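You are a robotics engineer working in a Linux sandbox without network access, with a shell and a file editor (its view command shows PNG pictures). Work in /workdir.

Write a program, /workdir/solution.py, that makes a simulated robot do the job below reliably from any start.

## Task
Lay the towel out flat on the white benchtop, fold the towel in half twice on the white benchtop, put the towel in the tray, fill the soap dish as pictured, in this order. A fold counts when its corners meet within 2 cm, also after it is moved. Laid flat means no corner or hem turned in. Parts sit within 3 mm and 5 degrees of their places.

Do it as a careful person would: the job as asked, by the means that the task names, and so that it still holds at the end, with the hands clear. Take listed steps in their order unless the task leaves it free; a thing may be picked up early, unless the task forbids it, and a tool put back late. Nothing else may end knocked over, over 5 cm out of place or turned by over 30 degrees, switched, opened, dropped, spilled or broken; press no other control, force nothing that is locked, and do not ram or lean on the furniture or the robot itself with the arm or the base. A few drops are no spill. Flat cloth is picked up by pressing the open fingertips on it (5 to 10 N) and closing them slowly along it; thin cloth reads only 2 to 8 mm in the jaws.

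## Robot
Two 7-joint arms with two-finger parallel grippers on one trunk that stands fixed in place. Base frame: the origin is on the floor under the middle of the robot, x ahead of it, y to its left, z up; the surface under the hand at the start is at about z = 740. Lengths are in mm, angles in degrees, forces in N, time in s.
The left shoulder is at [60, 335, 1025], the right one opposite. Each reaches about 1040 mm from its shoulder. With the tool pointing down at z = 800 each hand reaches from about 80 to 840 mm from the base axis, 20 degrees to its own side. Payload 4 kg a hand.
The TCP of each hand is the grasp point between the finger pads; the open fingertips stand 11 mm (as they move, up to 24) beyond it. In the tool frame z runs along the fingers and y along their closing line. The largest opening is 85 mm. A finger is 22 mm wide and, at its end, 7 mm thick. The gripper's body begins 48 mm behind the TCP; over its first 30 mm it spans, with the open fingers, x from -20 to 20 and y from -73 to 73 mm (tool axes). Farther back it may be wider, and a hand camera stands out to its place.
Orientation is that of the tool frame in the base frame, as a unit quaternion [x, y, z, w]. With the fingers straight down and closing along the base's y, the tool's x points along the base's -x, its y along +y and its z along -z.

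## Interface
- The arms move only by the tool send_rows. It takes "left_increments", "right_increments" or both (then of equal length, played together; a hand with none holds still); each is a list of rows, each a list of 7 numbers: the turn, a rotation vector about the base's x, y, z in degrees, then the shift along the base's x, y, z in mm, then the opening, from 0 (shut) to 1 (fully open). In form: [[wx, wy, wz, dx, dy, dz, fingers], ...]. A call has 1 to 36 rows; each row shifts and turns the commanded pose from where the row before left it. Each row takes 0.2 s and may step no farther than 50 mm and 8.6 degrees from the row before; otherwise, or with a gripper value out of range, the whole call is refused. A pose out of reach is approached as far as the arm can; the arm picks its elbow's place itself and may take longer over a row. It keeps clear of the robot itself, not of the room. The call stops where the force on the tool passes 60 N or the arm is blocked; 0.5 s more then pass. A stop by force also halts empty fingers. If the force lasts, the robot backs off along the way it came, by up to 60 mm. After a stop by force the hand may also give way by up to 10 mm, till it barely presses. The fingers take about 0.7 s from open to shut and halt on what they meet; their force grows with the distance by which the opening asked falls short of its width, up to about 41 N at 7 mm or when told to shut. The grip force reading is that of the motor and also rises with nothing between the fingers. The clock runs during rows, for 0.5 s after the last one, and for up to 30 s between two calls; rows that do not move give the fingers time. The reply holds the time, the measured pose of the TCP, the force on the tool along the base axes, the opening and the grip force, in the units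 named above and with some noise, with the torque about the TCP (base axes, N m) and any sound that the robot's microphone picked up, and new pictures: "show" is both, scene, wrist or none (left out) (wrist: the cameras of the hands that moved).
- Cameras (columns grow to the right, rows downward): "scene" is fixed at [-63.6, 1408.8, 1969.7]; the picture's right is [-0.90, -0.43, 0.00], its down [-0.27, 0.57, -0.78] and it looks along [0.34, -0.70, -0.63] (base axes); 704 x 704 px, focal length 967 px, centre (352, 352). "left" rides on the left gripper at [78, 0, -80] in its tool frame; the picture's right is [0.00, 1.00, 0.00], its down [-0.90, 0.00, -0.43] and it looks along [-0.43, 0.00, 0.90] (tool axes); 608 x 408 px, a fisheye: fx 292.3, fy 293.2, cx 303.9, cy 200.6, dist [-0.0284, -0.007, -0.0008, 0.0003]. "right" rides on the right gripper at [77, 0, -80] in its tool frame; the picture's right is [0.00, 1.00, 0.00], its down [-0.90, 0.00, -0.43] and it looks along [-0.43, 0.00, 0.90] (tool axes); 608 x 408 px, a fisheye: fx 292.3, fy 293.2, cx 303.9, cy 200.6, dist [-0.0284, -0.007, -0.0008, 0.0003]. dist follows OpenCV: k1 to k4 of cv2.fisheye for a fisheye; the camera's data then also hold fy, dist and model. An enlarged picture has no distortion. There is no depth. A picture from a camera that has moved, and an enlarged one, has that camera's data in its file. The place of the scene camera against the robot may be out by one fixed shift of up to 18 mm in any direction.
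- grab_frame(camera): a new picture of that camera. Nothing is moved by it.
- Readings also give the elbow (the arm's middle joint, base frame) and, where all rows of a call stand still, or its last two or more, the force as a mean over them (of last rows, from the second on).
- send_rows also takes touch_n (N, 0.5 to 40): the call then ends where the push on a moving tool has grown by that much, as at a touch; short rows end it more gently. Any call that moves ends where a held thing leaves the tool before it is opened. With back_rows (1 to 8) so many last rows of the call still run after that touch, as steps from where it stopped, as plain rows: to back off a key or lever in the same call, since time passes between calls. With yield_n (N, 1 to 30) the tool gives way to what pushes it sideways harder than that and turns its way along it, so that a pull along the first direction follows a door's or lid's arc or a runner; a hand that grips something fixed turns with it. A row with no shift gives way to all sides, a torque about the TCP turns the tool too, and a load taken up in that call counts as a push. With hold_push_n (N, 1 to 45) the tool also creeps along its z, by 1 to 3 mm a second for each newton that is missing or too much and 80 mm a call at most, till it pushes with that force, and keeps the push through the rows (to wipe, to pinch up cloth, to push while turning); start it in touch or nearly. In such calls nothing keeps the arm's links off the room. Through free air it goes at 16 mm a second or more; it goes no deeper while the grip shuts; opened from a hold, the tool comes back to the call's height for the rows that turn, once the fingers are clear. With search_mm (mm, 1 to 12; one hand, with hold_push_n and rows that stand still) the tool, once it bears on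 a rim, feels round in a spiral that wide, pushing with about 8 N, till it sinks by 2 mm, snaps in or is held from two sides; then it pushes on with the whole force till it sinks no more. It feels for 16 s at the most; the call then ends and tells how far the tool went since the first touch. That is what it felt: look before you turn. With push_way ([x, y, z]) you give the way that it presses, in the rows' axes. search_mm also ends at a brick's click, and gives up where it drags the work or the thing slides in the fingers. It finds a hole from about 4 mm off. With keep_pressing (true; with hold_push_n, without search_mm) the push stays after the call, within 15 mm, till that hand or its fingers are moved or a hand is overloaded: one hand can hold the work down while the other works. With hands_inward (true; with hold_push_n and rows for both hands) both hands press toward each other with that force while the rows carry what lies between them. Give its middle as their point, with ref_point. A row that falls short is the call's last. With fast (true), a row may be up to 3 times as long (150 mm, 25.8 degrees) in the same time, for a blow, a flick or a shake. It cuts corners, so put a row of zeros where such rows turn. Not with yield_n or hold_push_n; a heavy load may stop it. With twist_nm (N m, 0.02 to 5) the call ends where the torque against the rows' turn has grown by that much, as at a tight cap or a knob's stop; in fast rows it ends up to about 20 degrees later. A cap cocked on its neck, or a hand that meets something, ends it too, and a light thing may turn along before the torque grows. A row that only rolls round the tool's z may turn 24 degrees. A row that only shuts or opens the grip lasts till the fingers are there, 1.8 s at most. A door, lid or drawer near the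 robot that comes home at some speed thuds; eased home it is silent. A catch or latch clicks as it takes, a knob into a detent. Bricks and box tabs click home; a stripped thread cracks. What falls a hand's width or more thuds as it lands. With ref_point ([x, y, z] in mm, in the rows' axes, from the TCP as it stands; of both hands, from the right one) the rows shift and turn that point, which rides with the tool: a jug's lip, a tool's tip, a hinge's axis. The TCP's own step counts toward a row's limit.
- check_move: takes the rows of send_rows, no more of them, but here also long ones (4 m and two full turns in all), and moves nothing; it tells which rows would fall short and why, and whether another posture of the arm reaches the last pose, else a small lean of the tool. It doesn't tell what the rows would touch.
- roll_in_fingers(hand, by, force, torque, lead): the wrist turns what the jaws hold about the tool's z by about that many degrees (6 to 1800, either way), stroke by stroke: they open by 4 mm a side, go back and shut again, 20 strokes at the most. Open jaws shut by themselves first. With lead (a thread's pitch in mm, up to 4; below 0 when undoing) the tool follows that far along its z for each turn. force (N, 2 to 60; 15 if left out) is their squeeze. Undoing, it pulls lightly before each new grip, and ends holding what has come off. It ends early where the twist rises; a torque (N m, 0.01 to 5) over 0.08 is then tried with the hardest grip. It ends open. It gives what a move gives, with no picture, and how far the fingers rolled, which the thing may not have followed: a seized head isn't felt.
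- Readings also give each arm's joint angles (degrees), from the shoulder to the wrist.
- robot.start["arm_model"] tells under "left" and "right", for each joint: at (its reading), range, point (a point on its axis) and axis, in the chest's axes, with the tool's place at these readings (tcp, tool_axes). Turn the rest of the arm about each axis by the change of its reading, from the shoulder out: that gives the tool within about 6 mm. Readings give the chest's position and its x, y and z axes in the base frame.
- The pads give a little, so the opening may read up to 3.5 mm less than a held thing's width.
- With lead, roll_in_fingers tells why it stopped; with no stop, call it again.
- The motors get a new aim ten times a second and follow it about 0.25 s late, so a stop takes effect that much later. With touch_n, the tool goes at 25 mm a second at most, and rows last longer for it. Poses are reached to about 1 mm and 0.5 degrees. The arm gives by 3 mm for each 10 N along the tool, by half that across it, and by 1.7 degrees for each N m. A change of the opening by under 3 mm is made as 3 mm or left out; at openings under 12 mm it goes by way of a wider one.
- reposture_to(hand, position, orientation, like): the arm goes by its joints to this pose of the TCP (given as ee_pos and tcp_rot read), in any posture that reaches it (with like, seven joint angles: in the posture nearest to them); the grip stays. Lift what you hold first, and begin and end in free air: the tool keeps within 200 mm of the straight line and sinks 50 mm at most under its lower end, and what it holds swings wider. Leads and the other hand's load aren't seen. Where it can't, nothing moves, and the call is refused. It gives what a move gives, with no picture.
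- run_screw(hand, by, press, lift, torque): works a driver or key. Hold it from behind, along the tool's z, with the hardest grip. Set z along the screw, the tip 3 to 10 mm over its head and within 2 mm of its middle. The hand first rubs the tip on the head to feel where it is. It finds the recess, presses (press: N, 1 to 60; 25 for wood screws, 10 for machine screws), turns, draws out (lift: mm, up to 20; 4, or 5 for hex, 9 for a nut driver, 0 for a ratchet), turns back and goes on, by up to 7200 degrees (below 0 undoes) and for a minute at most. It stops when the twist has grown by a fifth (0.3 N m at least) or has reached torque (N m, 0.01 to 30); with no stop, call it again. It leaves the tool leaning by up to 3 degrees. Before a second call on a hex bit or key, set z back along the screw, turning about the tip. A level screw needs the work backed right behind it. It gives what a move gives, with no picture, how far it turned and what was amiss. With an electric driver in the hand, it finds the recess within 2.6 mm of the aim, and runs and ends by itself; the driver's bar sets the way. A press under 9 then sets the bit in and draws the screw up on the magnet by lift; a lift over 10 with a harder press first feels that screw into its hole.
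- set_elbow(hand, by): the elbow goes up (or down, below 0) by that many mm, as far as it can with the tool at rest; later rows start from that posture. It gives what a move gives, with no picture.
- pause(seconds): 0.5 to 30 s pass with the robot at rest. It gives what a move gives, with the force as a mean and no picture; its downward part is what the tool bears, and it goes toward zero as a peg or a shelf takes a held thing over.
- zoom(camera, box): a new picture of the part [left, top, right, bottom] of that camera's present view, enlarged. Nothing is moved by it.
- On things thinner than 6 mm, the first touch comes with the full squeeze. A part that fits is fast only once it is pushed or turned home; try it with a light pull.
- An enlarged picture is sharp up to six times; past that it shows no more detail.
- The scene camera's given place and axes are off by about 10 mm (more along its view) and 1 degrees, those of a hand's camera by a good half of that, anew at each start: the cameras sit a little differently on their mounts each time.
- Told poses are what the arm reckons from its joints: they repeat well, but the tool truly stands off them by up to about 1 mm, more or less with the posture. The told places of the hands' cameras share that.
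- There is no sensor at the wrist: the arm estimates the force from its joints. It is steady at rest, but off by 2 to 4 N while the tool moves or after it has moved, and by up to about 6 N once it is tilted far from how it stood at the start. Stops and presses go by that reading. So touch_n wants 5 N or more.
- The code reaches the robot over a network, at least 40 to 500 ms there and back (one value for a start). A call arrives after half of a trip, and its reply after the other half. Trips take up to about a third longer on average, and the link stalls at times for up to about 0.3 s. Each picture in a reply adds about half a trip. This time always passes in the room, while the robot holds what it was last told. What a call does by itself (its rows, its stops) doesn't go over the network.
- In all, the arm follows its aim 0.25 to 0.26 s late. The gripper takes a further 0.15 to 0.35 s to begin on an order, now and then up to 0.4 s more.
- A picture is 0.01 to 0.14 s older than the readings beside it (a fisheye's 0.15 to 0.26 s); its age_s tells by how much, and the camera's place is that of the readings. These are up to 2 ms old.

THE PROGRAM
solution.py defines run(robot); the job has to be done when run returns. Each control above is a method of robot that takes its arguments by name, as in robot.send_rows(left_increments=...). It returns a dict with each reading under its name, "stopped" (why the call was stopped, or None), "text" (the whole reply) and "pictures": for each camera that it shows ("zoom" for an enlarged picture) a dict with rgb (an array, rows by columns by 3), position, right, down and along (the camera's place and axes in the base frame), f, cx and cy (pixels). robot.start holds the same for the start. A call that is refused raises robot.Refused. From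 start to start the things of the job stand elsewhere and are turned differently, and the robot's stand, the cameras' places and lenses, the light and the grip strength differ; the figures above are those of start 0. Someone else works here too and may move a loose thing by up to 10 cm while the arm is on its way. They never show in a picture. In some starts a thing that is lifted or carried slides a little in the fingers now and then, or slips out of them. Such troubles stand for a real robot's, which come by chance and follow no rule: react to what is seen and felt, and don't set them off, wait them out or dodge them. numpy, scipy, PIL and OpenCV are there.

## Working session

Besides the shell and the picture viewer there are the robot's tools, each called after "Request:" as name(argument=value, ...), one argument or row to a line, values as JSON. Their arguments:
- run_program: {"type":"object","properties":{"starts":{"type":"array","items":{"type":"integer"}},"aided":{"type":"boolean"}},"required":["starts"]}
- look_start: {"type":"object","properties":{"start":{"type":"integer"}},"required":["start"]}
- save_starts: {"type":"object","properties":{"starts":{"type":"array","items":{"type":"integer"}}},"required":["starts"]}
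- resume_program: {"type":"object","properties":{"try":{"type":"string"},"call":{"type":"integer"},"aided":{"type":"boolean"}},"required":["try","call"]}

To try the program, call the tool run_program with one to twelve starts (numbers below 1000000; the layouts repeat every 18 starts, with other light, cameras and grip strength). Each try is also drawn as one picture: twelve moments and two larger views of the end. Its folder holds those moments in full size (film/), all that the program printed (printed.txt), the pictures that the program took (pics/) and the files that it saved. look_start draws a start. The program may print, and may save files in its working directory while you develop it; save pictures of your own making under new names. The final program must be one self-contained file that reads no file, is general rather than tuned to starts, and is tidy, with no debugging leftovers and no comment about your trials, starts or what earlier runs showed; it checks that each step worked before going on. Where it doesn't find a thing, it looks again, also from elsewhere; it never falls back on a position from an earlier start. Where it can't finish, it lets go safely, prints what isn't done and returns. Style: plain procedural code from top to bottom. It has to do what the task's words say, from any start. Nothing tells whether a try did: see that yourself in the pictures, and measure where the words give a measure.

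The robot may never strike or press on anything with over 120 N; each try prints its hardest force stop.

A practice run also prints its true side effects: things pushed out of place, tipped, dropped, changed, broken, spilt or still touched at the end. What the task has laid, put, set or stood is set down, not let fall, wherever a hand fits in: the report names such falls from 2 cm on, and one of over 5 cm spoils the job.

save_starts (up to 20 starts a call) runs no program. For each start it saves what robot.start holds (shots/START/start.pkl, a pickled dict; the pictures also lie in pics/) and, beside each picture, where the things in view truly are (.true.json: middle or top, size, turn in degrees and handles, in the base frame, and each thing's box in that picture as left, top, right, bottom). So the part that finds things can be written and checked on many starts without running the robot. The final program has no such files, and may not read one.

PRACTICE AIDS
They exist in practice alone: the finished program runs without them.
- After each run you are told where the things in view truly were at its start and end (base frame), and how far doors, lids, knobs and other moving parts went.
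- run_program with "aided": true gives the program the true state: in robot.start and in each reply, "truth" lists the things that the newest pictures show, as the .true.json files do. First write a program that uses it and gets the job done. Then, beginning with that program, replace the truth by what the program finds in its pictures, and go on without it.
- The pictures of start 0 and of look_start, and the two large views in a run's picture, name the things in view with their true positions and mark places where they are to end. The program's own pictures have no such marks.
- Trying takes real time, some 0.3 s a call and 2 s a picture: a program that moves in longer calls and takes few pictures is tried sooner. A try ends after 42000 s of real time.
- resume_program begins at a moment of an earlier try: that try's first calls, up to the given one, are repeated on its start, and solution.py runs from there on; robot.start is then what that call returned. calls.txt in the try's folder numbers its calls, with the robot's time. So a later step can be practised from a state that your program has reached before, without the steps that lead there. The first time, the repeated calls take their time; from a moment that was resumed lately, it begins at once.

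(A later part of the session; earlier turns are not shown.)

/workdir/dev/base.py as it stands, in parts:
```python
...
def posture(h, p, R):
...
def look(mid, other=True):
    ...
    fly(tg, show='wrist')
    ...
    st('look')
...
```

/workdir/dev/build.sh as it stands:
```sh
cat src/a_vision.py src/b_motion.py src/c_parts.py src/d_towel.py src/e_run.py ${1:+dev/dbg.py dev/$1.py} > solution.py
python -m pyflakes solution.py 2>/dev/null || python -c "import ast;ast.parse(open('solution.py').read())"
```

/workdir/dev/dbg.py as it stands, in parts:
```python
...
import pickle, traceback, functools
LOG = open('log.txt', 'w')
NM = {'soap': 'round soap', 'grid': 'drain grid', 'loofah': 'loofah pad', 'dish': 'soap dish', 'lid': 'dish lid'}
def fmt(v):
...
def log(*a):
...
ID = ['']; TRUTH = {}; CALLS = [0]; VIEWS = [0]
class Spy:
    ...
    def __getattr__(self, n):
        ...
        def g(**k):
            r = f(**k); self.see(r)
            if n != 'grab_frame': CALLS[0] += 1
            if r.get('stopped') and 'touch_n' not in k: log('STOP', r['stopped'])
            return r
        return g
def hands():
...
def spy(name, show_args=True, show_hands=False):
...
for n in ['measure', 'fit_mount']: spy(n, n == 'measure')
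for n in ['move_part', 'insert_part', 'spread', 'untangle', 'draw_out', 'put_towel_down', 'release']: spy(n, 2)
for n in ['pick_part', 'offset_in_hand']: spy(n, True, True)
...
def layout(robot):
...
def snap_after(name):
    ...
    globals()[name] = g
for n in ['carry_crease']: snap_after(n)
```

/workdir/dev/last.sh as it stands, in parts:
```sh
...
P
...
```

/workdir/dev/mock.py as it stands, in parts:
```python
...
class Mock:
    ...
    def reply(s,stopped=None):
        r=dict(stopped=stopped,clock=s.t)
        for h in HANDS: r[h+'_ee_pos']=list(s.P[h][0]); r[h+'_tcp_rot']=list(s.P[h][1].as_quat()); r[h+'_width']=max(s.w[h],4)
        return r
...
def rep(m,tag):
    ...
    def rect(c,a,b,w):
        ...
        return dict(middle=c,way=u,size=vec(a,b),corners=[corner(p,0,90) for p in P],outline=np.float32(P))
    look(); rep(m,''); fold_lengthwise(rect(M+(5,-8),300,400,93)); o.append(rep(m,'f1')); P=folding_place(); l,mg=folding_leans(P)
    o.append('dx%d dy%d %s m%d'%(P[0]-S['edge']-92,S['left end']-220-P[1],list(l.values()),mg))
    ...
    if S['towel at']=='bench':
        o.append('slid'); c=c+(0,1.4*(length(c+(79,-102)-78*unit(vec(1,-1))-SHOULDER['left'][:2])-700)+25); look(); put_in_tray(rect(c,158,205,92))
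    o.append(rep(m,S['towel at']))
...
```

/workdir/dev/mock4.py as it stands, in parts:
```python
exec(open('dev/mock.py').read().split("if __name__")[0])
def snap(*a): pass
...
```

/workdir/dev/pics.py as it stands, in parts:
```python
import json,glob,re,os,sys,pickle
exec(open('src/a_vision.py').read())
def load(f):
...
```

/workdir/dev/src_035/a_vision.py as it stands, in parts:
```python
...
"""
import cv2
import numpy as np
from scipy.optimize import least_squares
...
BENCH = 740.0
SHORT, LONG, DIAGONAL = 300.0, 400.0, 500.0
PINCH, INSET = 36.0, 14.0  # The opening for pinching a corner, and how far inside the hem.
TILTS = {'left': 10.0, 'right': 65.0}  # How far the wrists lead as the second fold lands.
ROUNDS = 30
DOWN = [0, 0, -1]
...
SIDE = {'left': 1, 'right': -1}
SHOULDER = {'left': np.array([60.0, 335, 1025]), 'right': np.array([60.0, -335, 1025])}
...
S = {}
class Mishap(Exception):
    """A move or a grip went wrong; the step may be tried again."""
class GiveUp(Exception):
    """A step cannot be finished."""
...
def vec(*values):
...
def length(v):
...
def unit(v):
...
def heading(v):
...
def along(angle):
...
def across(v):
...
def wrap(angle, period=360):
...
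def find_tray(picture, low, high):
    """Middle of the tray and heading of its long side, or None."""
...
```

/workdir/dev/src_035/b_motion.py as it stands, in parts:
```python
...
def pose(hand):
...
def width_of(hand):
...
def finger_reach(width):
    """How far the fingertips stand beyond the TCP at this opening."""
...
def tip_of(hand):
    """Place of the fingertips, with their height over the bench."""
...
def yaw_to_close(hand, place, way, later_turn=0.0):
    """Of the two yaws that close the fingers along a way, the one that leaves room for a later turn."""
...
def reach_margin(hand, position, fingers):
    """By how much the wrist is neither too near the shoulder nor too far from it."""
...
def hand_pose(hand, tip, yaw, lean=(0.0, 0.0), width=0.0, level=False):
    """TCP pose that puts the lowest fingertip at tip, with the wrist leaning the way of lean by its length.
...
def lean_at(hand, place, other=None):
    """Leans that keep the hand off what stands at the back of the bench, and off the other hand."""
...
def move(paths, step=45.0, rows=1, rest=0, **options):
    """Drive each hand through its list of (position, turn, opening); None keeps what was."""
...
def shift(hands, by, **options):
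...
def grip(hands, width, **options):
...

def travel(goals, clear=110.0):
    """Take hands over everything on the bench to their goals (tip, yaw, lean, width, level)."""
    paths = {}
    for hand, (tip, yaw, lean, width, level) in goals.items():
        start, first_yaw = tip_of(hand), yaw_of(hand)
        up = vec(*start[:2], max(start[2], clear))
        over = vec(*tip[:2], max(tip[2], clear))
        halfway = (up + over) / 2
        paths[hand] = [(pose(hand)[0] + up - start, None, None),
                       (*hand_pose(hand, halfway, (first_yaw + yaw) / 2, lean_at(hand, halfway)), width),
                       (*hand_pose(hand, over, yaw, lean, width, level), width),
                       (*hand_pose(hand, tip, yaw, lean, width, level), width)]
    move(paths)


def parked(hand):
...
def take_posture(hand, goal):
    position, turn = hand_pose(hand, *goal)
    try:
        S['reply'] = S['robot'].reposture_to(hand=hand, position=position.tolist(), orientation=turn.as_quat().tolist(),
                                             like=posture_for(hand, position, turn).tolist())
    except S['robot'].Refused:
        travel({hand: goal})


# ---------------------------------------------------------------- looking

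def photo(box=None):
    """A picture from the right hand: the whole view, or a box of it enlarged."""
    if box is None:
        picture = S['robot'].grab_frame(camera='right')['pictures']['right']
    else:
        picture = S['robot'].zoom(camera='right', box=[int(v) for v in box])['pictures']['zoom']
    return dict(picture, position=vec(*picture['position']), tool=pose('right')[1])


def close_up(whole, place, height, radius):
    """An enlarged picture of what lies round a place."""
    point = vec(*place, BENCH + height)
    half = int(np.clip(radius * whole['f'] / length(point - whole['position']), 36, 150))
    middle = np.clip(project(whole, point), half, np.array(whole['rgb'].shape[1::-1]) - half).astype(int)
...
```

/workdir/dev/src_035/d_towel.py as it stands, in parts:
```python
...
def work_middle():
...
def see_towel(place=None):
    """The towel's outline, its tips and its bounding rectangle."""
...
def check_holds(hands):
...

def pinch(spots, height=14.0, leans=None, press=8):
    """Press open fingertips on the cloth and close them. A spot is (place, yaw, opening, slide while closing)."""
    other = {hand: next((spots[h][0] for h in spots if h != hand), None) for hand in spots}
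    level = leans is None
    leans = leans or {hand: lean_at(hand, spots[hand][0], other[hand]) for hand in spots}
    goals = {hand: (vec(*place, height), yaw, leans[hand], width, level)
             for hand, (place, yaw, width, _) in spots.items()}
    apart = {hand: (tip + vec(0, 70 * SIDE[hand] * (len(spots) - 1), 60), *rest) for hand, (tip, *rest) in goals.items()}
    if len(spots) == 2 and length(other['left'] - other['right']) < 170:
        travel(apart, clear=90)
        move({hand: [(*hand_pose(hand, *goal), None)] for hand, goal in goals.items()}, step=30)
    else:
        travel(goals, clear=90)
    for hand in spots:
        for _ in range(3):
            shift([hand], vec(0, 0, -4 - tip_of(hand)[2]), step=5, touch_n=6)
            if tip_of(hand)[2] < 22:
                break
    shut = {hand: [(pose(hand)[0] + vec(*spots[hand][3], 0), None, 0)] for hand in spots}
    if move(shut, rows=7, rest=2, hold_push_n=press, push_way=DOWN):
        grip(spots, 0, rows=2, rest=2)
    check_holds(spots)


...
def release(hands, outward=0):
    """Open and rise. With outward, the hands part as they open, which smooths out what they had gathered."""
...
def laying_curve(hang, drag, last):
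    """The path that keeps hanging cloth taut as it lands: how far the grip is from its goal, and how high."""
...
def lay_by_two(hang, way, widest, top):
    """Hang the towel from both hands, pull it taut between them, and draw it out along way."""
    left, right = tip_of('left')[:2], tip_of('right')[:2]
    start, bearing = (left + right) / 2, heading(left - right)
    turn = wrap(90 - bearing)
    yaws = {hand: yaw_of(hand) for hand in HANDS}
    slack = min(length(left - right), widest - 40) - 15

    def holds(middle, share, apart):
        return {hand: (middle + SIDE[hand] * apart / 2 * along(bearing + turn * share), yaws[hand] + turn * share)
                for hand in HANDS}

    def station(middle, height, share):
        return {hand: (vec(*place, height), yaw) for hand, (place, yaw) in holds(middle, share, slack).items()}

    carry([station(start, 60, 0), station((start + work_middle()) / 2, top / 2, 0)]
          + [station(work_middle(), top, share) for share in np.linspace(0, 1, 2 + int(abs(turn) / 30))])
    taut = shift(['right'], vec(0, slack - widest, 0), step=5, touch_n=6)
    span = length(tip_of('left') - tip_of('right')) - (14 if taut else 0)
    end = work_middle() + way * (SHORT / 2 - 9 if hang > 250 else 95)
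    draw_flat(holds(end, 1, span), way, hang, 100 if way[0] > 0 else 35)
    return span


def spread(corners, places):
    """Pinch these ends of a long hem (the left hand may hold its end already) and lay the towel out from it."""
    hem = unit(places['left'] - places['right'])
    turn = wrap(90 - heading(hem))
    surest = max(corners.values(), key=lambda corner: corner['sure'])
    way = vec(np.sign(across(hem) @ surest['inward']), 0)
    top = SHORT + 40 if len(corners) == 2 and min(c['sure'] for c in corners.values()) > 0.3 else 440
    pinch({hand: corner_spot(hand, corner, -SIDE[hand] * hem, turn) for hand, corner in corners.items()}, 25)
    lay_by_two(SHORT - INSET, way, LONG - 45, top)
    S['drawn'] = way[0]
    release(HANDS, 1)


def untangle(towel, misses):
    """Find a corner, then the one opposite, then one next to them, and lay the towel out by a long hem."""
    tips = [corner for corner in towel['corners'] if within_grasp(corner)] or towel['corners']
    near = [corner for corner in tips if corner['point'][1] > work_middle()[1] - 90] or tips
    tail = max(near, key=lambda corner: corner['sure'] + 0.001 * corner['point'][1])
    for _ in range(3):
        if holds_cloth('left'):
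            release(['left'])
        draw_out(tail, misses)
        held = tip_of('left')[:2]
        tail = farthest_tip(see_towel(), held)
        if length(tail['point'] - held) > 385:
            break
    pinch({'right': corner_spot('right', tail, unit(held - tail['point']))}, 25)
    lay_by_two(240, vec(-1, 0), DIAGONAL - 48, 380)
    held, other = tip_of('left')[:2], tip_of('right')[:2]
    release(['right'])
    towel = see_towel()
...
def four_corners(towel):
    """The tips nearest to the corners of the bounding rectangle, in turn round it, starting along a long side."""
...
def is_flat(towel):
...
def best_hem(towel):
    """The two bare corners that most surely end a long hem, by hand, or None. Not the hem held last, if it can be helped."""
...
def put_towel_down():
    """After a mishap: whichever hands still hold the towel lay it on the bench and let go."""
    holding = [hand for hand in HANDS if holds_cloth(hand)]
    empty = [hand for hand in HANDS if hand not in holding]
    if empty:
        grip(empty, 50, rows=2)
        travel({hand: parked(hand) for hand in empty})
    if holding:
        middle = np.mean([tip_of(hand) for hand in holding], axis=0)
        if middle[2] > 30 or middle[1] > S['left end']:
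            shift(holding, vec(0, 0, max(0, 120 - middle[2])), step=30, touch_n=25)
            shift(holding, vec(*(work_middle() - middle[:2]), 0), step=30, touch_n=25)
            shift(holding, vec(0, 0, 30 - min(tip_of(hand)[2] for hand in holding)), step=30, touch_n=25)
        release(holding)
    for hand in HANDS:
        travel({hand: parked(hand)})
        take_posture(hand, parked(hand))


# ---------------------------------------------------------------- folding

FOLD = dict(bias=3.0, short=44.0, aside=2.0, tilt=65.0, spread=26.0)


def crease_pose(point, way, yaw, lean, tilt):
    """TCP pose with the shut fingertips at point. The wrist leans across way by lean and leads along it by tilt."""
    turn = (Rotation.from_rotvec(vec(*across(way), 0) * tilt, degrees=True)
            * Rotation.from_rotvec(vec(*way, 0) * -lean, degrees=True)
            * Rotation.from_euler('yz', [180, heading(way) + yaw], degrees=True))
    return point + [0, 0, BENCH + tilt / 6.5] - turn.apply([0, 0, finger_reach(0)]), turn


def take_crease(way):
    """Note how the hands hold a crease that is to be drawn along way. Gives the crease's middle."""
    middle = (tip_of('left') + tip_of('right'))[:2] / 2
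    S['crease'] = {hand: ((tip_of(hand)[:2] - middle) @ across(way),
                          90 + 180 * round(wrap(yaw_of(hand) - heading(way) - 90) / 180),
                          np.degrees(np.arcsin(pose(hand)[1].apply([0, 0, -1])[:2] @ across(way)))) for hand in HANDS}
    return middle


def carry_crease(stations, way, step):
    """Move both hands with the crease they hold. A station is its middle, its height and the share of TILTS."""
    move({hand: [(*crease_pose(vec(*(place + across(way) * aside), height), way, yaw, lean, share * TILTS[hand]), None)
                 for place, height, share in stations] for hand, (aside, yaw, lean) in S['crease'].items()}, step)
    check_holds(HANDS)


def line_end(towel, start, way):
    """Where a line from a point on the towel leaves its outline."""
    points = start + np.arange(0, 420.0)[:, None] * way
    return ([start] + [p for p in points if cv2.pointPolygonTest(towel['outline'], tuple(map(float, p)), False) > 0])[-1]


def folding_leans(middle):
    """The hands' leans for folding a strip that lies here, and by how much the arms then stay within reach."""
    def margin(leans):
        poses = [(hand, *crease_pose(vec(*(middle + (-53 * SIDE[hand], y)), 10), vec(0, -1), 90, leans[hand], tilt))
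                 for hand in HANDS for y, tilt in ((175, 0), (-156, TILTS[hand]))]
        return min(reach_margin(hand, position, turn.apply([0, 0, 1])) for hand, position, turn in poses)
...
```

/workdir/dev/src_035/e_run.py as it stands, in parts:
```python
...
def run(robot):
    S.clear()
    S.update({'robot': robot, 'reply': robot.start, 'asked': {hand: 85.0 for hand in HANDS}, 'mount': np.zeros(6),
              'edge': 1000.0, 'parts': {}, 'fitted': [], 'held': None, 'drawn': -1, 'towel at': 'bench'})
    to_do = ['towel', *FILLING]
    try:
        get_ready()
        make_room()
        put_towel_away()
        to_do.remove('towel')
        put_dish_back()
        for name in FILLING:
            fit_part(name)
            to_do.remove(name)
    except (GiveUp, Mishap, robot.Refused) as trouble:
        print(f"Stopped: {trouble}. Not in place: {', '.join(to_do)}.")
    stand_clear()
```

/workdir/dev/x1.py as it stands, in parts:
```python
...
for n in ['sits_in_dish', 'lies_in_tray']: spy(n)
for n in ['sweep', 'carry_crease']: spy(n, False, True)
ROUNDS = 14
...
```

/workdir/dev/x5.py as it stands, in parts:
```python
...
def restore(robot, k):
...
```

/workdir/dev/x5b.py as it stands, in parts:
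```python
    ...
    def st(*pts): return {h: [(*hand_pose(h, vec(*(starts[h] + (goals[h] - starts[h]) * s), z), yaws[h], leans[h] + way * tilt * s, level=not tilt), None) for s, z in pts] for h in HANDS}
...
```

```bash
cd /workdir; python - <<'P'
import re
a=open('src/a_vision.py').read()
a=a.replace("TILTS = {'left': 10.0, 'right': 65.0}  # How far the wrists lead as the second fold lands.\n",
"""# A pinched hem turns over as it lands, so the fingers stop short of where it is to lie.
SHORT_OF = {'first': 45.0, 'left': 43.0, 'right': 41.0}
SHEAR = 7.0  # The first fold is laid this far aside: the outer layer of the second has the longer way round.
""")
open('src/a_vision.py','w').write(a)

b=open('src/b_motion.py').read()
b=b.replace('''def travel(goals, clear=110.0):
    """Take hands over everything on the bench to their goals (tip, yaw, lean, width, level)."""
''','''def fly(goals, clear=110.0):
    """Take hands over everything on the bench to their goals (tip, yaw, lean, width, level)."""
''')
b=b.replace('''    except S['robot'].Refused:
        travel({hand: goal})
''','''    except S['robot'].Refused:
        fly({hand: goal})


def unwind(hand):
    """Park an empty hand and bring its arm back to the usual posture."""
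    with suppress(Mishap):
        fly({hand: parked(hand)})
    take_posture(hand, parked(hand))


def travel(goals, clear=110.0):
    """Fly empty hands to their goals. An arm that has wound itself up is first unwound."""
    for hand in goals:
        joints = np.abs(S['reply'][hand + '_joint angles'])
        if joints[0] > 125 or joints[2] > 70 or joints[4] > 100:
            unwind(hand)
    fly(goals, clear)
''')
open('src/b_motion.py','w').write(b)
a=open('src/a_vision.py').read()
a=a.replace("import cv2\n","from contextlib import suppress\n\nimport cv2\n",1)
open('src/a_vision.py','w').write(a)

d=open('src/d_towel.py').read()
d=d.replace("def pinch(spots, height=14.0, leans=None, press=8):","def pinch(spots, height, leans=None):").replace("hold_push_n=press, push_way=DOWN):\n        grip(spots","hold_push_n=12, push_way=DOWN):\n        grip(spots")
d=d.replace("""    end = work_middle() + way * (SHORT / 2 - 9 if hang > 250 else 95)
""","""    end = vec(S['edge'] + (300 if way[0] > 0 else 317 - hang), work_middle()[1])
""")
d=d.replace("""    near = [corner for corner in tips if corner['point'][1] > work_middle()[1] - 90] or tips
    tail = max(near, key=lambda corner: corner['sure'] + 0.001 * corner['point'][1])
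""","""    near = [corner for corner in tips if length(corner['point'] - SHOULDER['left'][:2]) < 830] or tips
    tail = max(near, key=lambda corner: corner['sure'] + 0.0005 * corner['point'][1]
               - 0.4 * (length(corner['point'] - S['let go']) < 80))
""")
d=d.replace("""    S['drawn'] = way[0]
""","""    S['drawn'], S['let go'] = way[0], tip_of('left')[:2]
""")
d=d.replace("""    release(['left'])
    if apex:
""","""    S['let go'] = held
    release(['left'])
    if apex:
""")
d=d.replace("""    for hand in HANDS:
        travel({hand: parked(hand)})
        take_posture(hand, parked(hand))
""","""    for hand in HANDS:
        unwind(hand)
""")
head=d[:d.index("# ---------------------------------------------------------------- folding")]
tail='''# ---------------------------------------------------------------- folding

def turn_over(starts, goals, way, yaws, width, leans=None):
    """Pinch a hem with both hands, closing across it, and turn it over along way until the hands are at their goals."""
    slanted = leans and {hand: leans[hand] - way * 3 * (hand == 'right') for hand in HANDS}
    pinch({hand: (starts[hand] + way * (4 + width / 2), yaws[hand], width, way * (width / 2 - 4)) for hand in HANDS},
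          20, slanted)
    starts = {hand: tip_of(hand)[:2] for hand in HANDS}
    top = 0.45 * length(goals['left'] - starts['left']) + 10

    def station(hand, share, height):
        lean = leans[hand] + way * 10 * share if leans else vec(0, 0)
        place = starts[hand] + (goals[hand] - starts[hand]) * share
        return (*hand_pose(hand, vec(*place, height), yaws[hand], lean, level=not leans), None)

    for arc, step in ((((0.04, 40), (0.25, 0.8 * top), (0.5, top)), 25), (((0.75, 0.7 * top), (0.95, 38), (1, 18)), 20)):
        move({hand: [station(hand, *point) for point in arc] for hand in HANDS}, step)
        check_holds(HANDS)
    grip(HANDS, width - 2, rows=5, rest=1)
    move({hand: [(pose(hand)[0] - pose(hand)[1].apply([0, 0, 60]), None, None)] for hand in HANDS}, 12)
    move({hand: [(pose(hand)[0] + vec(-40, 40 * SIDE[hand], 50), None, None)] for hand in HANDS})


def lies_square(towel):
    """Whether the flat towel lies with its long hems along the bench's front, and with room round them."""
    depths = [corner['point'][0] - S['edge'] for corner in four_corners(towel)]
    return abs(towel['way'][0]) < 0.26 and 0 < min(depths) and max(depths) < 350


def fold_lengthwise(towel):
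    """Turn the near hem over onto the far one."""
    corners = sorted((corner['point'] for corner in four_corners(towel)), key=lambda point: point[0])
    near, far = (sorted(pair, key=lambda point: point[1]) for pair in (corners[:2], corners[2:]))
    hem, far_hem = unit(near[1] - near[0]), unit(far[1] - far[0])
    way, half = -across(far_hem), length(near[1] - near[0]) / 2 - 18
    starts = {hand: np.mean(near, 0) + hem * SIDE[hand] * half for hand in HANDS}
    goals = {hand: np.mean(far, 0) + far_hem * (SIDE[hand] * half - SHEAR) - way * SHORT_OF['first'] for hand in HANDS}
    turn_over(starts, goals, way, {hand: yaw_to_close(hand, starts[hand], way) for hand in HANDS}, PINCH)


def folding_leans(middle):
    """How far the hands lean back for folding a strip that lies here, and by how much the arms then stay within reach."""
    def margin(leans):
        fingers = {(hand, y): Rotation.from_rotvec([lead, leans[hand], 0], degrees=True).apply(DOWN)
                   for hand in HANDS for y, lead in ((175, 0), (-160, 10))}
        return min(reach_margin(hand, vec(*(middle + (-53 * SIDE[hand], y)), BENCH + 10) - 25 * way, way)
                   for (hand, y), way in fingers.items())

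    choices = [{'right': far, 'left': far - apart} for apart in (34, 26) for far in (6, 10, 3, 0, -3)]
    leans = max(choices, key=lambda leans: min(margin(leans), 12))
    return leans, margin(leans)


def folding_place():
    """Where the strip is to lie: near the front edge and the tray, as far as both arms reach it."""
    places = [vec(S['edge'] + 92 + dx, S['left end'] - 220 - dy) for dy in range(0, 100, 10) for dx in range(0, 80, 10)]
    return max(places, key=lambda place: min(folding_leans(place)[1], 6))


def press_on(spots):
    """Set open fingertips on the folded towel. A spot is (place, yaw, opening)."""
    travel({hand: (vec(*place, 40), yaw, lean_at(hand, place), width, True)
            for hand, (place, yaw, width) in spots.items()}, clear=75)
    for hand in spots:
        if not shift([hand], vec(0, 0, -44), step=5, touch_n=6):
            raise Mishap(f'the {hand} hand feels nothing under it')


def slide_towel(places, goals, way, turn=0.0):
    """Press on the towel at places, with the fingers open along way, and slide it over the bench."""
    press_on({hand: (place, yaw_to_close(hand, place, way), 70) for hand, place in places.items()})
    spin = Rotation.from_euler('z', turn, degrees=True)
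    move({hand: [(pose(hand)[0] + vec(*(goals[hand] - places[hand]), 0), spin * pose(hand)[1], None)] for hand in places},
         step=12, hold_push_n=5, push_way=DOWN)
    shift(places, vec(0, 0, 80), step=20)


def slide_strip(towel):
    way = towel['way'] * np.sign(towel['way'][1])
    slide_towel({hand: towel['middle'] + SIDE[hand] * way * 140 for hand in HANDS},
                {hand: folding_place() + (0, SIDE[hand] * 140) for hand in HANDS}, way, 90 - heading(way))


def line_end(towel, start, way):
    """Where a line from a point on the towel leaves its outline."""
    points = start + np.arange(0, 420.0)[:, None] * way
    return ([start] + [p for p in points if cv2.pointPolygonTest(towel['outline'], tuple(map(float, p)), False) > 0])[-1]


def fold_across(towel):
    """Turn the strip's left end over onto its right end. The right hand is at the loose hems, the left at the crease."""
    way = -towel['way'] * np.sign(towel['way'][1])

    def end(hand, lengthwise):
        outward = -SIDE[hand] * across(way)
        return line_end(towel, line_end(towel, towel['middle'] + lengthwise * 165, outward) - outward * 22, lengthwise)

    leans = folding_leans(towel['middle'])[0]
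    turn_over({hand: end(hand, -way) for hand in HANDS},
              {hand: end(hand, way) + across(way) * 2 - way * SHORT_OF[hand] for hand in HANDS}, way,
              {hand: 270 + heading(way) for hand in HANDS}, 44, {hand: across(way) * leans[hand] for hand in HANDS})
    S['loose'] = unit(way + across(way))


# ---------------------------------------------------------------- the tray

def sweep(first, last, press):
    """The left hand presses on the cloth while its jaws go from one opening to another."""
    here = pose('left')[0]
    path = [(here + vec(0, 0, finger_reach(width) - finger_reach(first)), None, width)
            for width in np.linspace(first, last, 15)[1:]]
    if move({'left': path}, rest=2, hold_push_n=press, push_way=DOWN):
        grip(['left'], last, rows=3, rest=2)


def gather_stack(place, yaw):
    """Gather all four layers between the left fingers. A gather that is too thin is smoothed out and made again."""
    for press in (16, 20, 24):
        press_on({'left': (place, yaw, 85)})
        sweep(85, 0, press)
        if width_of('left') > 16.5 or press == 24:
            break
        sweep(16, 85, 5)
    check_holds(['left'])


def loose_corner(towel):
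    """The corner of the twice folded towel where its four corners lie, and the ways of its long and short side there."""
    ways = [way * np.sign(way @ S['loose']) for way in (towel['way'], across(towel['way']))]
    return towel['middle'] + ways[0] * towel['size'][1] / 2 + ways[1] * towel['size'][0] / 2, *ways


def see_tray():
    """Look at the tray, and at the towel in or beside it."""
    towel = see_towel(S['tray'][0] - (60, 180))
    S['tray'] = find_tray(S['picture'], S['tray'][0] - 300, S['tray'][0] + 300) or S['tray']
    return towel


def put_in_tray(towel):
    """Gather the towel beside its loose corners, draw it into the tray and smooth the gather out again."""
    corner, lengthwise, crosswise = loose_corner(towel)
    place = corner - 66 * lengthwise - 34 * crosswise
    beyond = length(place - SHOULDER['left'][:2]) - 700
    if beyond > 0:
        slide_towel({'right': towel['middle']}, {'right': towel['middle'] + (0, 1.4 * beyond + 25)}, lengthwise)
        return
    see_tray()
    turn = wrap(S['tray'][1] - heading(lengthwise))
    way = unit(0.64 * lengthwise + 0.77 * crosswise)
    goal_way = along(heading(way) + turn)
    end = S['tray'][0] + 36 * along(heading(lengthwise) + turn) + 45 * along(heading(crosswise) + turn)
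    yaw = yaw_to_close('left', place, lengthwise, turn)
    travel({'right': parked('right')})
    gather_stack(place, yaw)
    S['loose'], S['towel at'] = goal_way, 'tray'

    def station(place, height, share=1):
        return (*hand_pose('left', vec(*place, height), yaw + turn * share), None)

    start = end - goal_way * 155
    move({'left': [station(place - way * back, height, 0) for back, height in ((10, 60), (50, 140), (80, 245))]
          + [station((place - way * 80 + start) / 2, 255, 0.5), station(start, 250)]}, 25)
    check_holds(['left'])
    move({'left': [station(end + goal_way * (15 - back), height + 14) for back, height in laying_curve(160, 10, 40)]}, 20)
    move({'left': [station(end + goal_way * 7, 40), station(end, 32)]}, 10)
    shift(['left'], vec(0, 0, -28), step=5, touch_n=6)
    sweep(16, 85, 5)
    shift(['left'], vec(0, 0, 110), step=20)


def has_size(towel, shortest, longest):
    """Whether the towel's outline is a well filled rectangle with sides between these."""
    return (np.all(shortest < towel['size']) and np.all(towel['size'] < longest)
            and cv2.contourArea(towel['outline']) > 0.85 * np.prod(towel['size']))


def lies_in_tray(towel):
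    middle, bearing = S['tray']
    reach = np.abs((towel['outline'] - middle) @ np.c_[along(bearing), across(along(bearing))]).max(0)
    return np.all(reach < (134, 109))


def put_towel_away():
    """Look at the towel and do the step that it is ready for. A step that went wrong leads back to laying it flat."""
    folds, misses = 0, 0
    for _ in range(ROUNDS):
        try:
            towel = see_tray() if S['towel at'] == 'tray' else see_towel()
            if folds == 2 and has_size(towel, (144, 190), (178, 226)):
                if lies_in_tray(towel):
                    return
                put_in_tray(towel)
            elif folds >= 1 and has_size(towel, (144, 385), (174, 420)):
                if abs(towel['way'][0]) > 0.15 or length(towel['middle'] - folding_place()) > 25:
                    slide_strip(towel)
                else:
                    folds = 2
                    fold_across(towel)
            elif is_flat(towel) and lies_square(towel):
                folds = 1
                fold_lengthwise(towel)
            else:
                folds, S['towel at'] = 0, 'bench'
                hem = best_hem(towel)
                if hem:
                    spread(hem, {hand: corner['point'] for hand, corner in hem.items()})
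                else:
                    untangle(towel, misses)
            misses = 0
        except Mishap:
            misses += 1
            put_towel_down()
    raise GiveUp('the towel is not folded and in the tray')
'''
open('src/d_towel.py','w').write(head+tail)
e=open('src/e_run.py').read()
e=e.replace("'drawn': -1, 'towel at': 'bench'})","'towel at': 'bench',\n              'drawn': -1, 'let go': vec(0, 0)})")
open('src/e_run.py','w').write(e)

g=open('dev/dbg.py').read()
g=g.replace("for n in ['carry_crease']: snap_after(n)\n","")
g=g.replace("            if n != 'grab_frame': CALLS[0] += 1\n","            if n != 'grab_frame': CALLS[0] += 1\n            if 'left_joint angles' in r: JL.write('%d %s %s %s\\n' % (CALLS[0], n, fmt(r['left_joint angles']), fmt(r['right_joint angles']))); JL.flush()\n")
g=g.replace("LOG = open('log.txt', 'w')\n","LOG = open('log.txt', 'w'); JL = open('joints.txt', 'w')\n")
g=g.replace("'put_towel_down', 'release']","'put_towel_down', 'release', 'unwind']")
open('dev/dbg.py','w').write(g)
x=open('dev/x1.py').read()
x=x.replace("for n in ['sweep', 'carry_crease']: spy(n, False, True)","for n in ['sweep', 'turn_over']: spy(n, False, True)")
open('dev/x1.py','w').write(x)
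s=open('dev/st.py').read()
s=s.replace("'towel at': 'bench'})","'towel at': 'bench', 'let go': vec(0, 0)})")
open('dev/st.py','w').write(s)
m=open('dev/mock.py').read()
m=m.replace("r[h+'_width']=max(s.w[h],4)","r[h+'_width']=max(s.w[h],4); r[h+'_joint angles']=[0]*7")
m=m.replace("look(); rep(m,''); fold_lengthwise(rect(M+(5,-8),300,400,93)); o.append(rep(m,'f1'));","see_tray=lambda:0; look(); rep(m,''); fold_lengthwise(rect(M+(15,-8),295,390,93)); o.append(rep(m,'f1')); look(); rep(m,''); slide_strip(rect(M+(90,-8),160,405,93)); o.append(rep(m,'sl'));")
m=m.replace("c=c+(0,1.4*(length(c+(79,-102)-78*unit(vec(1,-1))-SHOULDER['left'][:2])-700)+25)","c=c+(0,1.4*(length(c+(45,-36)-SHOULDER['left'][:2])-700)+25)")
open('dev/mock.py','w').write(m)
P
python dev/mock.py
```

```text
0 f1 r646 n354 l13 x330 | sl r603 n280 l13 x330 | dx0 dy0 [6, -20] m15 | f2 r711 n120 l22 x244 | tray r677 n465 l13 x330 129
1 f1 r720 n354 l13 x330 | sl r682 n280 l13 x330 | dx0 dy0 [-3, -37] m10 | f2 r708 n122 l38 x192 | slid | tray r692 n512 l13 x330 141
2 f1 r636 n354 l13 x330 | sl r588 n280 l13 x330 | dx0 dy0 [6, -28] m44 | f2 r679 n123 l30 x144 | tray r709 n370 l13 x330 129
3 f1 r689 n354 l13 x330 | sl r640 n280 l13 x330 | dx0 dy0 [6, -28] m13 | f2 r709 n123 l30 x194 | slid | tray r689 n451 l13 x330 139
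4 f1 r562 n354 l13 x323 | sl r524 n280 l13 x305 | dx10 dy0 [10, -16] m7 | f2 r655 n120 l19 x180 | tray r632 n424 l13 x323 127
5 f1 r547 n344 l13 x273 | sl r524 n280 l13 x245 | dx0 dy0 [6, -20] m13 | f2 r664 n120 l22 x94 | tray r648 n358 l13 x273 129
6 f1 r659 n354 l13 x330 | sl r603 n280 l13 x330 | dx0 dy0 [6, -28] m34 | f2 r687 n123 l30 x194 | tray r702 n435 l13 x330 129
7 f1 r643 n354 l13 x330 | sl r625 n280 l13 x330 | dx0 dy30 [3, -23] m7 | f2 r714 n120 l25 x225 | tray r694 n491 l13 x330 128
8 f1 r646 n354 l13 x330 | sl r603 n280 l13 x330 | dx0 dy0 [6, -20] m15 | f2 r711 n120 l22 x244 | tray r677 n466 l13 x330 128
9 f1 r652 n354 l13 x330 | sl r640 n280 l13 x330 | dx10 dy60 [0, -26] m8 | f2 r711 n119 l28 x216 | tray r666 n498 l13 x330 128
10 f1 r599 n354 l13 x330 | sl r563 n280 l13 x330 | dx0 dy0 [10, -16] m21 | f2 r697 n120 l19 x220 | tray r640 n454 l13 x330 127
11 f1 r596 n354 l13 x330 | sl r567 n280 l13 x330 | dx0 dy0 [10, -16] m16 | f2 r703 n120 l19 x220 | tray r634 n462 l13 x330 127
12 f1 r650 n354 l13 x330 | sl r605 n280 l13 x330 | dx0 dy0 [6, -28] m18 | f2 r707 n123 l30 x144 | slid | tray r688 n395 l13 x330 138
13 f1 r650 n354 l13 x330 | sl r605 n280 l13 x330 | dx0 dy0 [6, -28] m17 | f2 r708 n123 l30 x144 | slid | tray r688 n395 l13 x330 138
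14 f1 r577 n354 l13 x323 | sl r529 n280 l13 x295 | dx0 dy0 [6, -20] m13 | f2 r650 n120 l22 x144 | tray r653 n389 l13 x323 129
15 f1 r607 n354 l13 x330 | sl r604 n280 l13 x330 | dx0 dy70 [10, -16] m8 | f2 r713 n120 l19 x220 | tray r624 n475 l13 x330 129
16 f1 r524 n354 l13 x273 | sl r524 n280 l13 x273 | dx70 dy10 [10, -16] m7 | f2 r669 n120 l19 x190 | tray r630 n435 l13 x273 126
17 f1 r647 n354 l13 x330 | sl r601 n280 l13 x330 | dx0 dy0 [6, -28] m23 | f2 r701 n123 l30 x144 | slid | tray r688 n394 l13 x330 137
```

```bash
cd /workdir; cat > dev/x5b.py <<'P'
for n in ['sweep', 'turn_over']: spy(n, False, True)
_sw = sweep
def sweep(a, b, p):
    if a < 50: snap('landed', 70)
    _sw(a, b, p)
def run(robot):
    restore(robot, 7)
    try:
        t = see_towel(); fold_across(t)
        t = see_towel(); put_in_tray(t)
        t = see_tray(); log('in tray', lies_in_tray(t), S['tray'], t['middle'], t['way'])
    except Exception as e:
        log(traceback.format_exc(), hands(), S['reply']['left_joint angles'], S['reply']['right_joint angles']); print(repr(e))
P
cat dev/st.py dev/x5b.py > dev/x5.py; sh dev/build.sh x5
```

```text
(no output)
```

Request:
resume_program(
  try="032_start7",
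  call=128,
  aided=true,
)

```text
start 7: the program ran to its end; ended at 358 s after 36 calls; force stops 0; side effects: none; picture: runs/036_start7/film.png
truly, at the start (base frame, mm): towel middle [538.0, 117.0, 762.0], its own corners [[626.0, 158.0, 743.0], [564.0, 17.0, 743.0], [577.0, 29.0, 763.0], [507.0, 236.0, 743.0]], 28% lying open; white benchtop top [750.0, 60.0, 740.0], turned -90.0 degrees; wash tray top [700.0, 394.0, 746.0], turned -80.0 degrees; soap dish middle [433.0, -331.0, 765.0], turned -60.0 degrees; drain grid middle [525.0, -172.0, 746.0], turned 33.0 degrees; loofah pad middle [432.0, -90.0, 745.0], turned -179.0 degrees; round soap middle [586.0, -292.0, 748.0], turned -96.0 degrees; dish lid middle [808.0, -345.0, 754.0], turned 30.0 degrees; turmeric carton middle [500.0, -615.0, 749.0], turned -82.0 degrees; peel carton middle [600.0, -610.0, 749.0], turned -100.0 degrees; rosewater carton middle [690.0, -615.0, 749.0], turned -86.0 degrees
truly, at the end (base frame, mm): towel middle [708.0, 406.0, 764.0], its own corners [[767.0, 487.0, 765.0], [778.0, 481.0, 749.0], [784.0, 484.0, 755.0], [786.0, 485.0, 762.0]], 23% lying open; white benchtop top [750.0, 60.0, 740.0], turned -90.0 degrees; wash tray top [700.0, 394.0, 746.0], turned -80.0 degrees; soap dish middle [433.0, -331.0, 765.0], turned -60.0 degrees; drain grid middle [684.0, -420.0, 746.0], turned 33.0 degrees; loofah pad middle [539.0, -340.0, 745.0], turned -179.0 degrees; round soap middle [586.0, -420.0, 748.0], turned -97.0 degrees; dish lid middle [808.0, -345.0, 754.0], turned 30.0 degrees; tray middle [700.0, 394.0, 754.0], turned -80.0 degrees; soap leaflet middle [873.0, -28.0, 873.0], turned -82.0 degrees
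truly, parts that move: gift box left front ear turns from 90 (shut) to 0 (open) degrees: -0 at the start, -0 to -0 on the way, -0 at the end
```

```bash
cd /workdir; sh dev/last.sh "" 4 450
```

```text
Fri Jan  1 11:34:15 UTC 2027
 267.9 VIEW 0 size (152,406) gap 0.95 max402 [569  16] -7,201,z3 3,-190,z4 1,-200,z11 1,189,z10
 281.6 #7 pinch  L(445,172,9.4) w9.2 R(549,178,4.5) w11.6
 294.3 #12 turn_over  -> None L(381,-112,128) w42.1 R(511,-195,131) w42.1
 301.5 VIEW 1 size (155,206) gap 0.95 max15 [ 573 -178] -1,8,z34 1,2,z3 -1,-6,z10 0,-4,z24
 304.6 VIEW 2 size (156,212) gap 0.91 max15 [ 573 -178] -1,8,z34 1,2,z3 -1,-6,z10 0,-4,z24
 322.9 #21 sweep  -> None L(547,-127,11.0) w17.6 R(330,-580,341) w85.3
 337.0 SNAP 0 landed max17 [748 479] -9,-1,z23 -2,-1,z8 3,1,z12 7,1,z17 27.0) w15.9 340) w85.3
 346.4 #27 sweep  -> None L(730,445,23.9) w86.1 R(330,-580,340) w85.3
 357.0 VIEW 3 size (171,200) gap 0.89 max19 [778 484] -11,2,z25 0,-3,z9 5,0,z15 7,0,z22
 357.0 #31 in tray True ((702,396),9.7) (711,418) (0.98,0.20)
```

View /workdir/view/m.png

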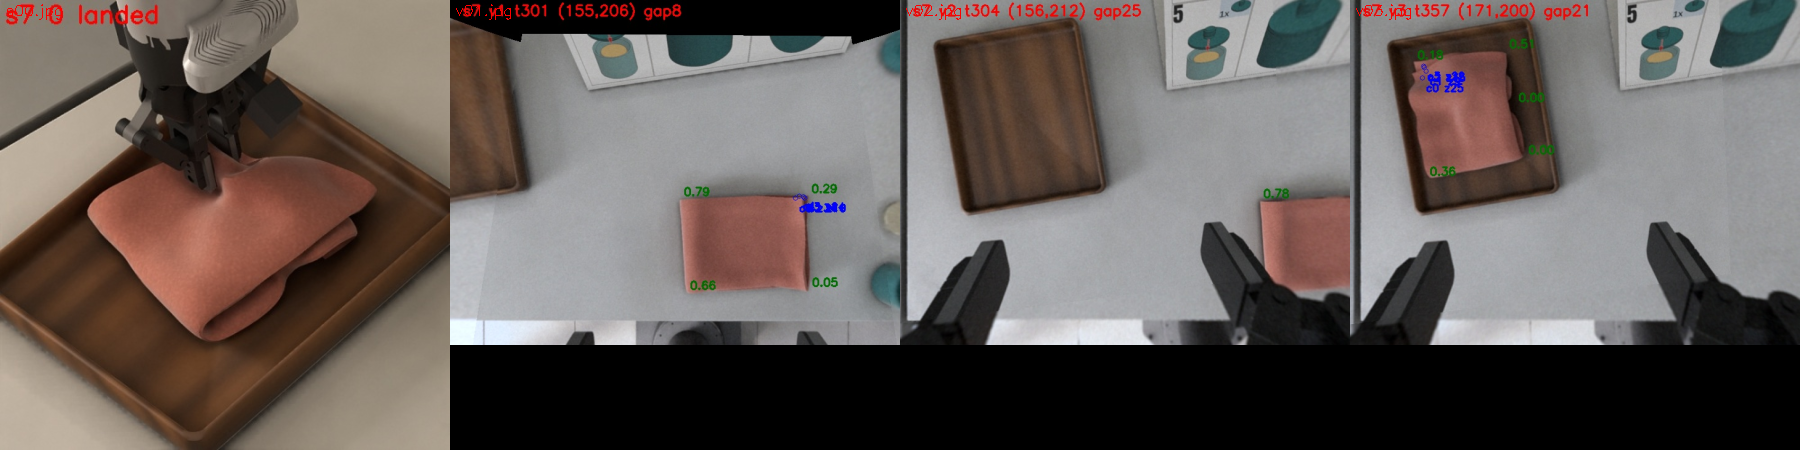

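```bash
cd /workdir; ls runs/036_start7/pics; python - <<'P'
import cv2,glob,numpy as np
fs=sorted(glob.glob('runs/036_start7/pics/*zoom*.png'))
print(fs)
ims=[cv2.imread(f) for f in (fs[1],fs[-1])]
print([i.shape for i in ims])
cv2.imwrite('view/m.png',np.hstack([cv2.resize(i,(800,800)) for i in ims]))
P
```

```text
163_zoom.json
163_zoom.png
165_right.json
165_right.png
166_zoom.json
166_zoom.png
181_right.json
181_right.png
182_zoom.json
182_zoom.png
184_right.json
184_right.png
185_zoom.json
185_zoom.png
196_scene.json
196_scene.png
197_zoom.json
197_zoom.png
203_right.json
203_right.png
204_zoom.json
204_zoom.png
['runs/036_start7/pics/163_zoom.png', 'runs/036_start7/pics/166_zoom.png', 'runs/036_start7/pics/182_zoom.png', 'runs/036_start7/pics/185_zoom.png', 'runs/036_start7/pics/197_zoom.png', 'runs/036_start7/pics/204_zoom.png']
[(608, 608, 3), (608, 608, 3)]
```

View /workdir/view/m.png

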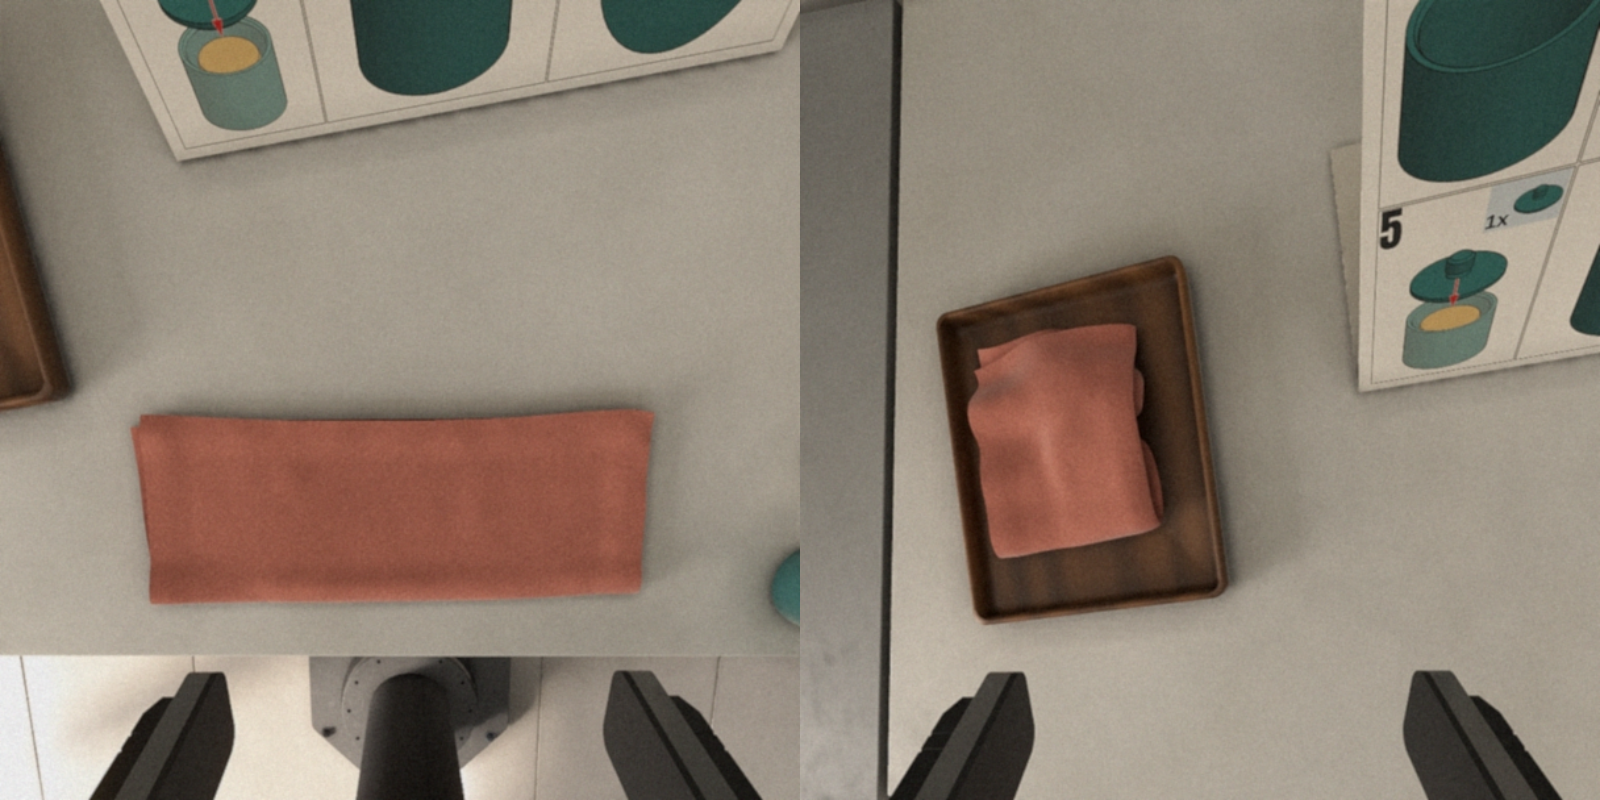

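```bash
cd /workdir; python - <<'P'
a=open('src/a_vision.py').read()
a=a.replace("SHEAR = 7.0","SHEAR = 10.0").replace("'left': 43.0, 'right': 41.0}","'left': 43.0, 'right': 39.0}")
open('src/a_vision.py','w').write(a)
d=open('src/d_towel.py').read()
d=d.replace("+ 45 * along(heading(crosswise) + turn)","+ 34 * along(heading(crosswise) + turn)")
d=d.replace("""    shift(['left'], vec(0, 0, -28), step=5, touch_n=6)
    sweep(16, 85, 5)
    shift(['left'], vec(0, 0, 110), step=20)
""","""    shift(['left'], vec(0, 0, -28), step=5, touch_n=6)
    sweep(16, 85, 5)
    shift(['left'], vec(0, 0, 45), step=20)
    press_on({'left': (end, yaw + turn, 45)}, 60)
    sweep(45, 85, 5)
    shift(['left'], vec(0, 0, 110), step=20)
""")
d=d.replace("def press_on(spots):","def press_on(spots, height=40):").replace("(vec(*place, 40), yaw, lean_at(hand, place), width, True)","(vec(*place, height), yaw, lean_at(hand, place), width, True)").replace("vec(0, 0, -44), step=5, touch_n=6):\n            raise","vec(0, 0, -4 - height), step=5, touch_n=6):\n            raise")
open('src/d_towel.py','w').write(d)
P
cat > dev/x1.py <<'P'
for n in ['fold_lengthwise', 'fold_across', 'put_in_tray', 'slide_towel']: spy(n, 2)
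for n in ['sits_in_dish', 'lies_in_tray']: spy(n)
for n in ['sweep', 'turn_over']: spy(n, False, True)
_sw, _un, _away = sweep, untangle, put_towel_away
def sweep(a, b, p):
    if a < 50: snap('before%d' % a, 70)
    _sw(a, b, p)
def untangle(*a):
    if S['reply']['clock'] > 720: raise GiveUp('time')
    _un(*a)
def put_towel_away():
    try: _away()
    except GiveUp as e: log('GAVE UP', repr(e)); print('towel:', e)
ROUNDS = 16
real_run, real_room = run, make_room
def make_room():
    log('ready', S['edge'], S['right end'], S['left end'], S['parts'], S['tray'], S['white'], S['mount']); real_room(); log('room', S['parts'])
def run(robot):
    ID[0] = 's%d' % layout(robot)
    try: real_run(Spy(robot))
    except Exception: log(traceback.format_exc()); raise
    log('END', {n: t.get('centre', t.get('middle', t.get('top'))) for n, t in TRUTH.items() if n in NM.values()})
P
python dev/mock.py | cut -c1-200 | head -4; sh dev/build.sh x1
```

```text
0 f1 r648 n354 l13 x330 | sl r603 n280 l13 x330 | dx0 dy0 [6, -20] m15 | f2 r711 n120 l22 x244 | tray r677 n465 l20 x330 138
1 f1 r720 n354 l13 x330 | sl r682 n280 l13 x330 | dx0 dy0 [-3, -37] m10 | f2 r708 n122 l38 x192 | slid | tray r692 n512 l13 x330 149
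2 f1 r638 n354 l13 x330 | sl r588 n280 l13 x330 | dx0 dy0 [6, -28] m44 | f2 r679 n123 l30 x144 | tray r709 n370 l13 x330 138
3 f1 r690 n354 l13 x330 | sl r640 n280 l13 x330 | dx0 dy0 [6, -28] m13 | f2 r709 n123 l30 x194 | slid | tray r689 n451 l20 x330 149
```

```bash
cd /workdir; python - <<'P'
d=open('src/d_towel.py').read()
d=d.replace("""    shift(['left'], vec(0, 0, -28), step=5, touch_n=6)
    sweep(16, 85, 5)
    shift(['left'], vec(0, 0, 45), step=20)
    press_on({'left': (end, yaw + turn, 45)}, 60)
    sweep(45, 85, 5)
    shift(['left'], vec(0, 0, 110), step=20)
""","""    for opening in (16, 45):
        shift(['left'], vec(0, 0, 4 - tip_of('left')[2]), step=5, touch_n=6)
        sweep(opening, 85, 5)
        move({'left': [(pose('left')[0] + [0, 0, 40], None, None), (None, None, 45)]}, rows=2, rest=2)
    shift(['left'], vec(0, 0, 70))
""")
d=d.replace("def press_on(spots, height=40):","def press_on(spots):").replace("(vec(*place, height), yaw, lean_at(hand, place), width, True)","(vec(*place, 40), yaw, lean_at(hand, place), width, True)").replace("vec(0, 0, -4 - height), step=5, touch_n=6):\n            raise","vec(0, 0, -44), step=5, touch_n=6):\n            raise")
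open('src/d_towel.py','w').write(d)
P
python dev/mock.py | cut -c1-200 | head -2; sh dev/build.sh x1; grep -n "def pinch" -A6 solution.py | head -12
```

```text
0 f1 r648 n354 l13 x330 | sl r603 n280 l13 x330 | dx0 dy0 [6, -20] m15 | f2 r711 n120 l22 x244 | tray r677 n465 l13 x330 137
1 f1 r720 n354 l13 x330 | sl r682 n280 l13 x330 | dx0 dy0 [-3, -37] m10 | f2 r708 n122 l38 x192 | slid | tray r692 n512 l13 x330 148
833:def pinch(spots, height, leans=None):
834-    """Press open fingertips on the cloth and close them. A spot is (place, yaw, opening, slide while closing)."""
835-    other = {hand: next((spots[h][0] for h in spots if h != hand), None) for hand in spots}
836-    level = leans is None
837-    leans = leans or {hand: lean_at(hand, spots[hand][0], other[hand]) for hand in spots}
838-    goals = {hand: (vec(*place, height), yaw, leans[hand], width, level)
839-             for hand, (place, yaw, width, _) in spots.items()}
```

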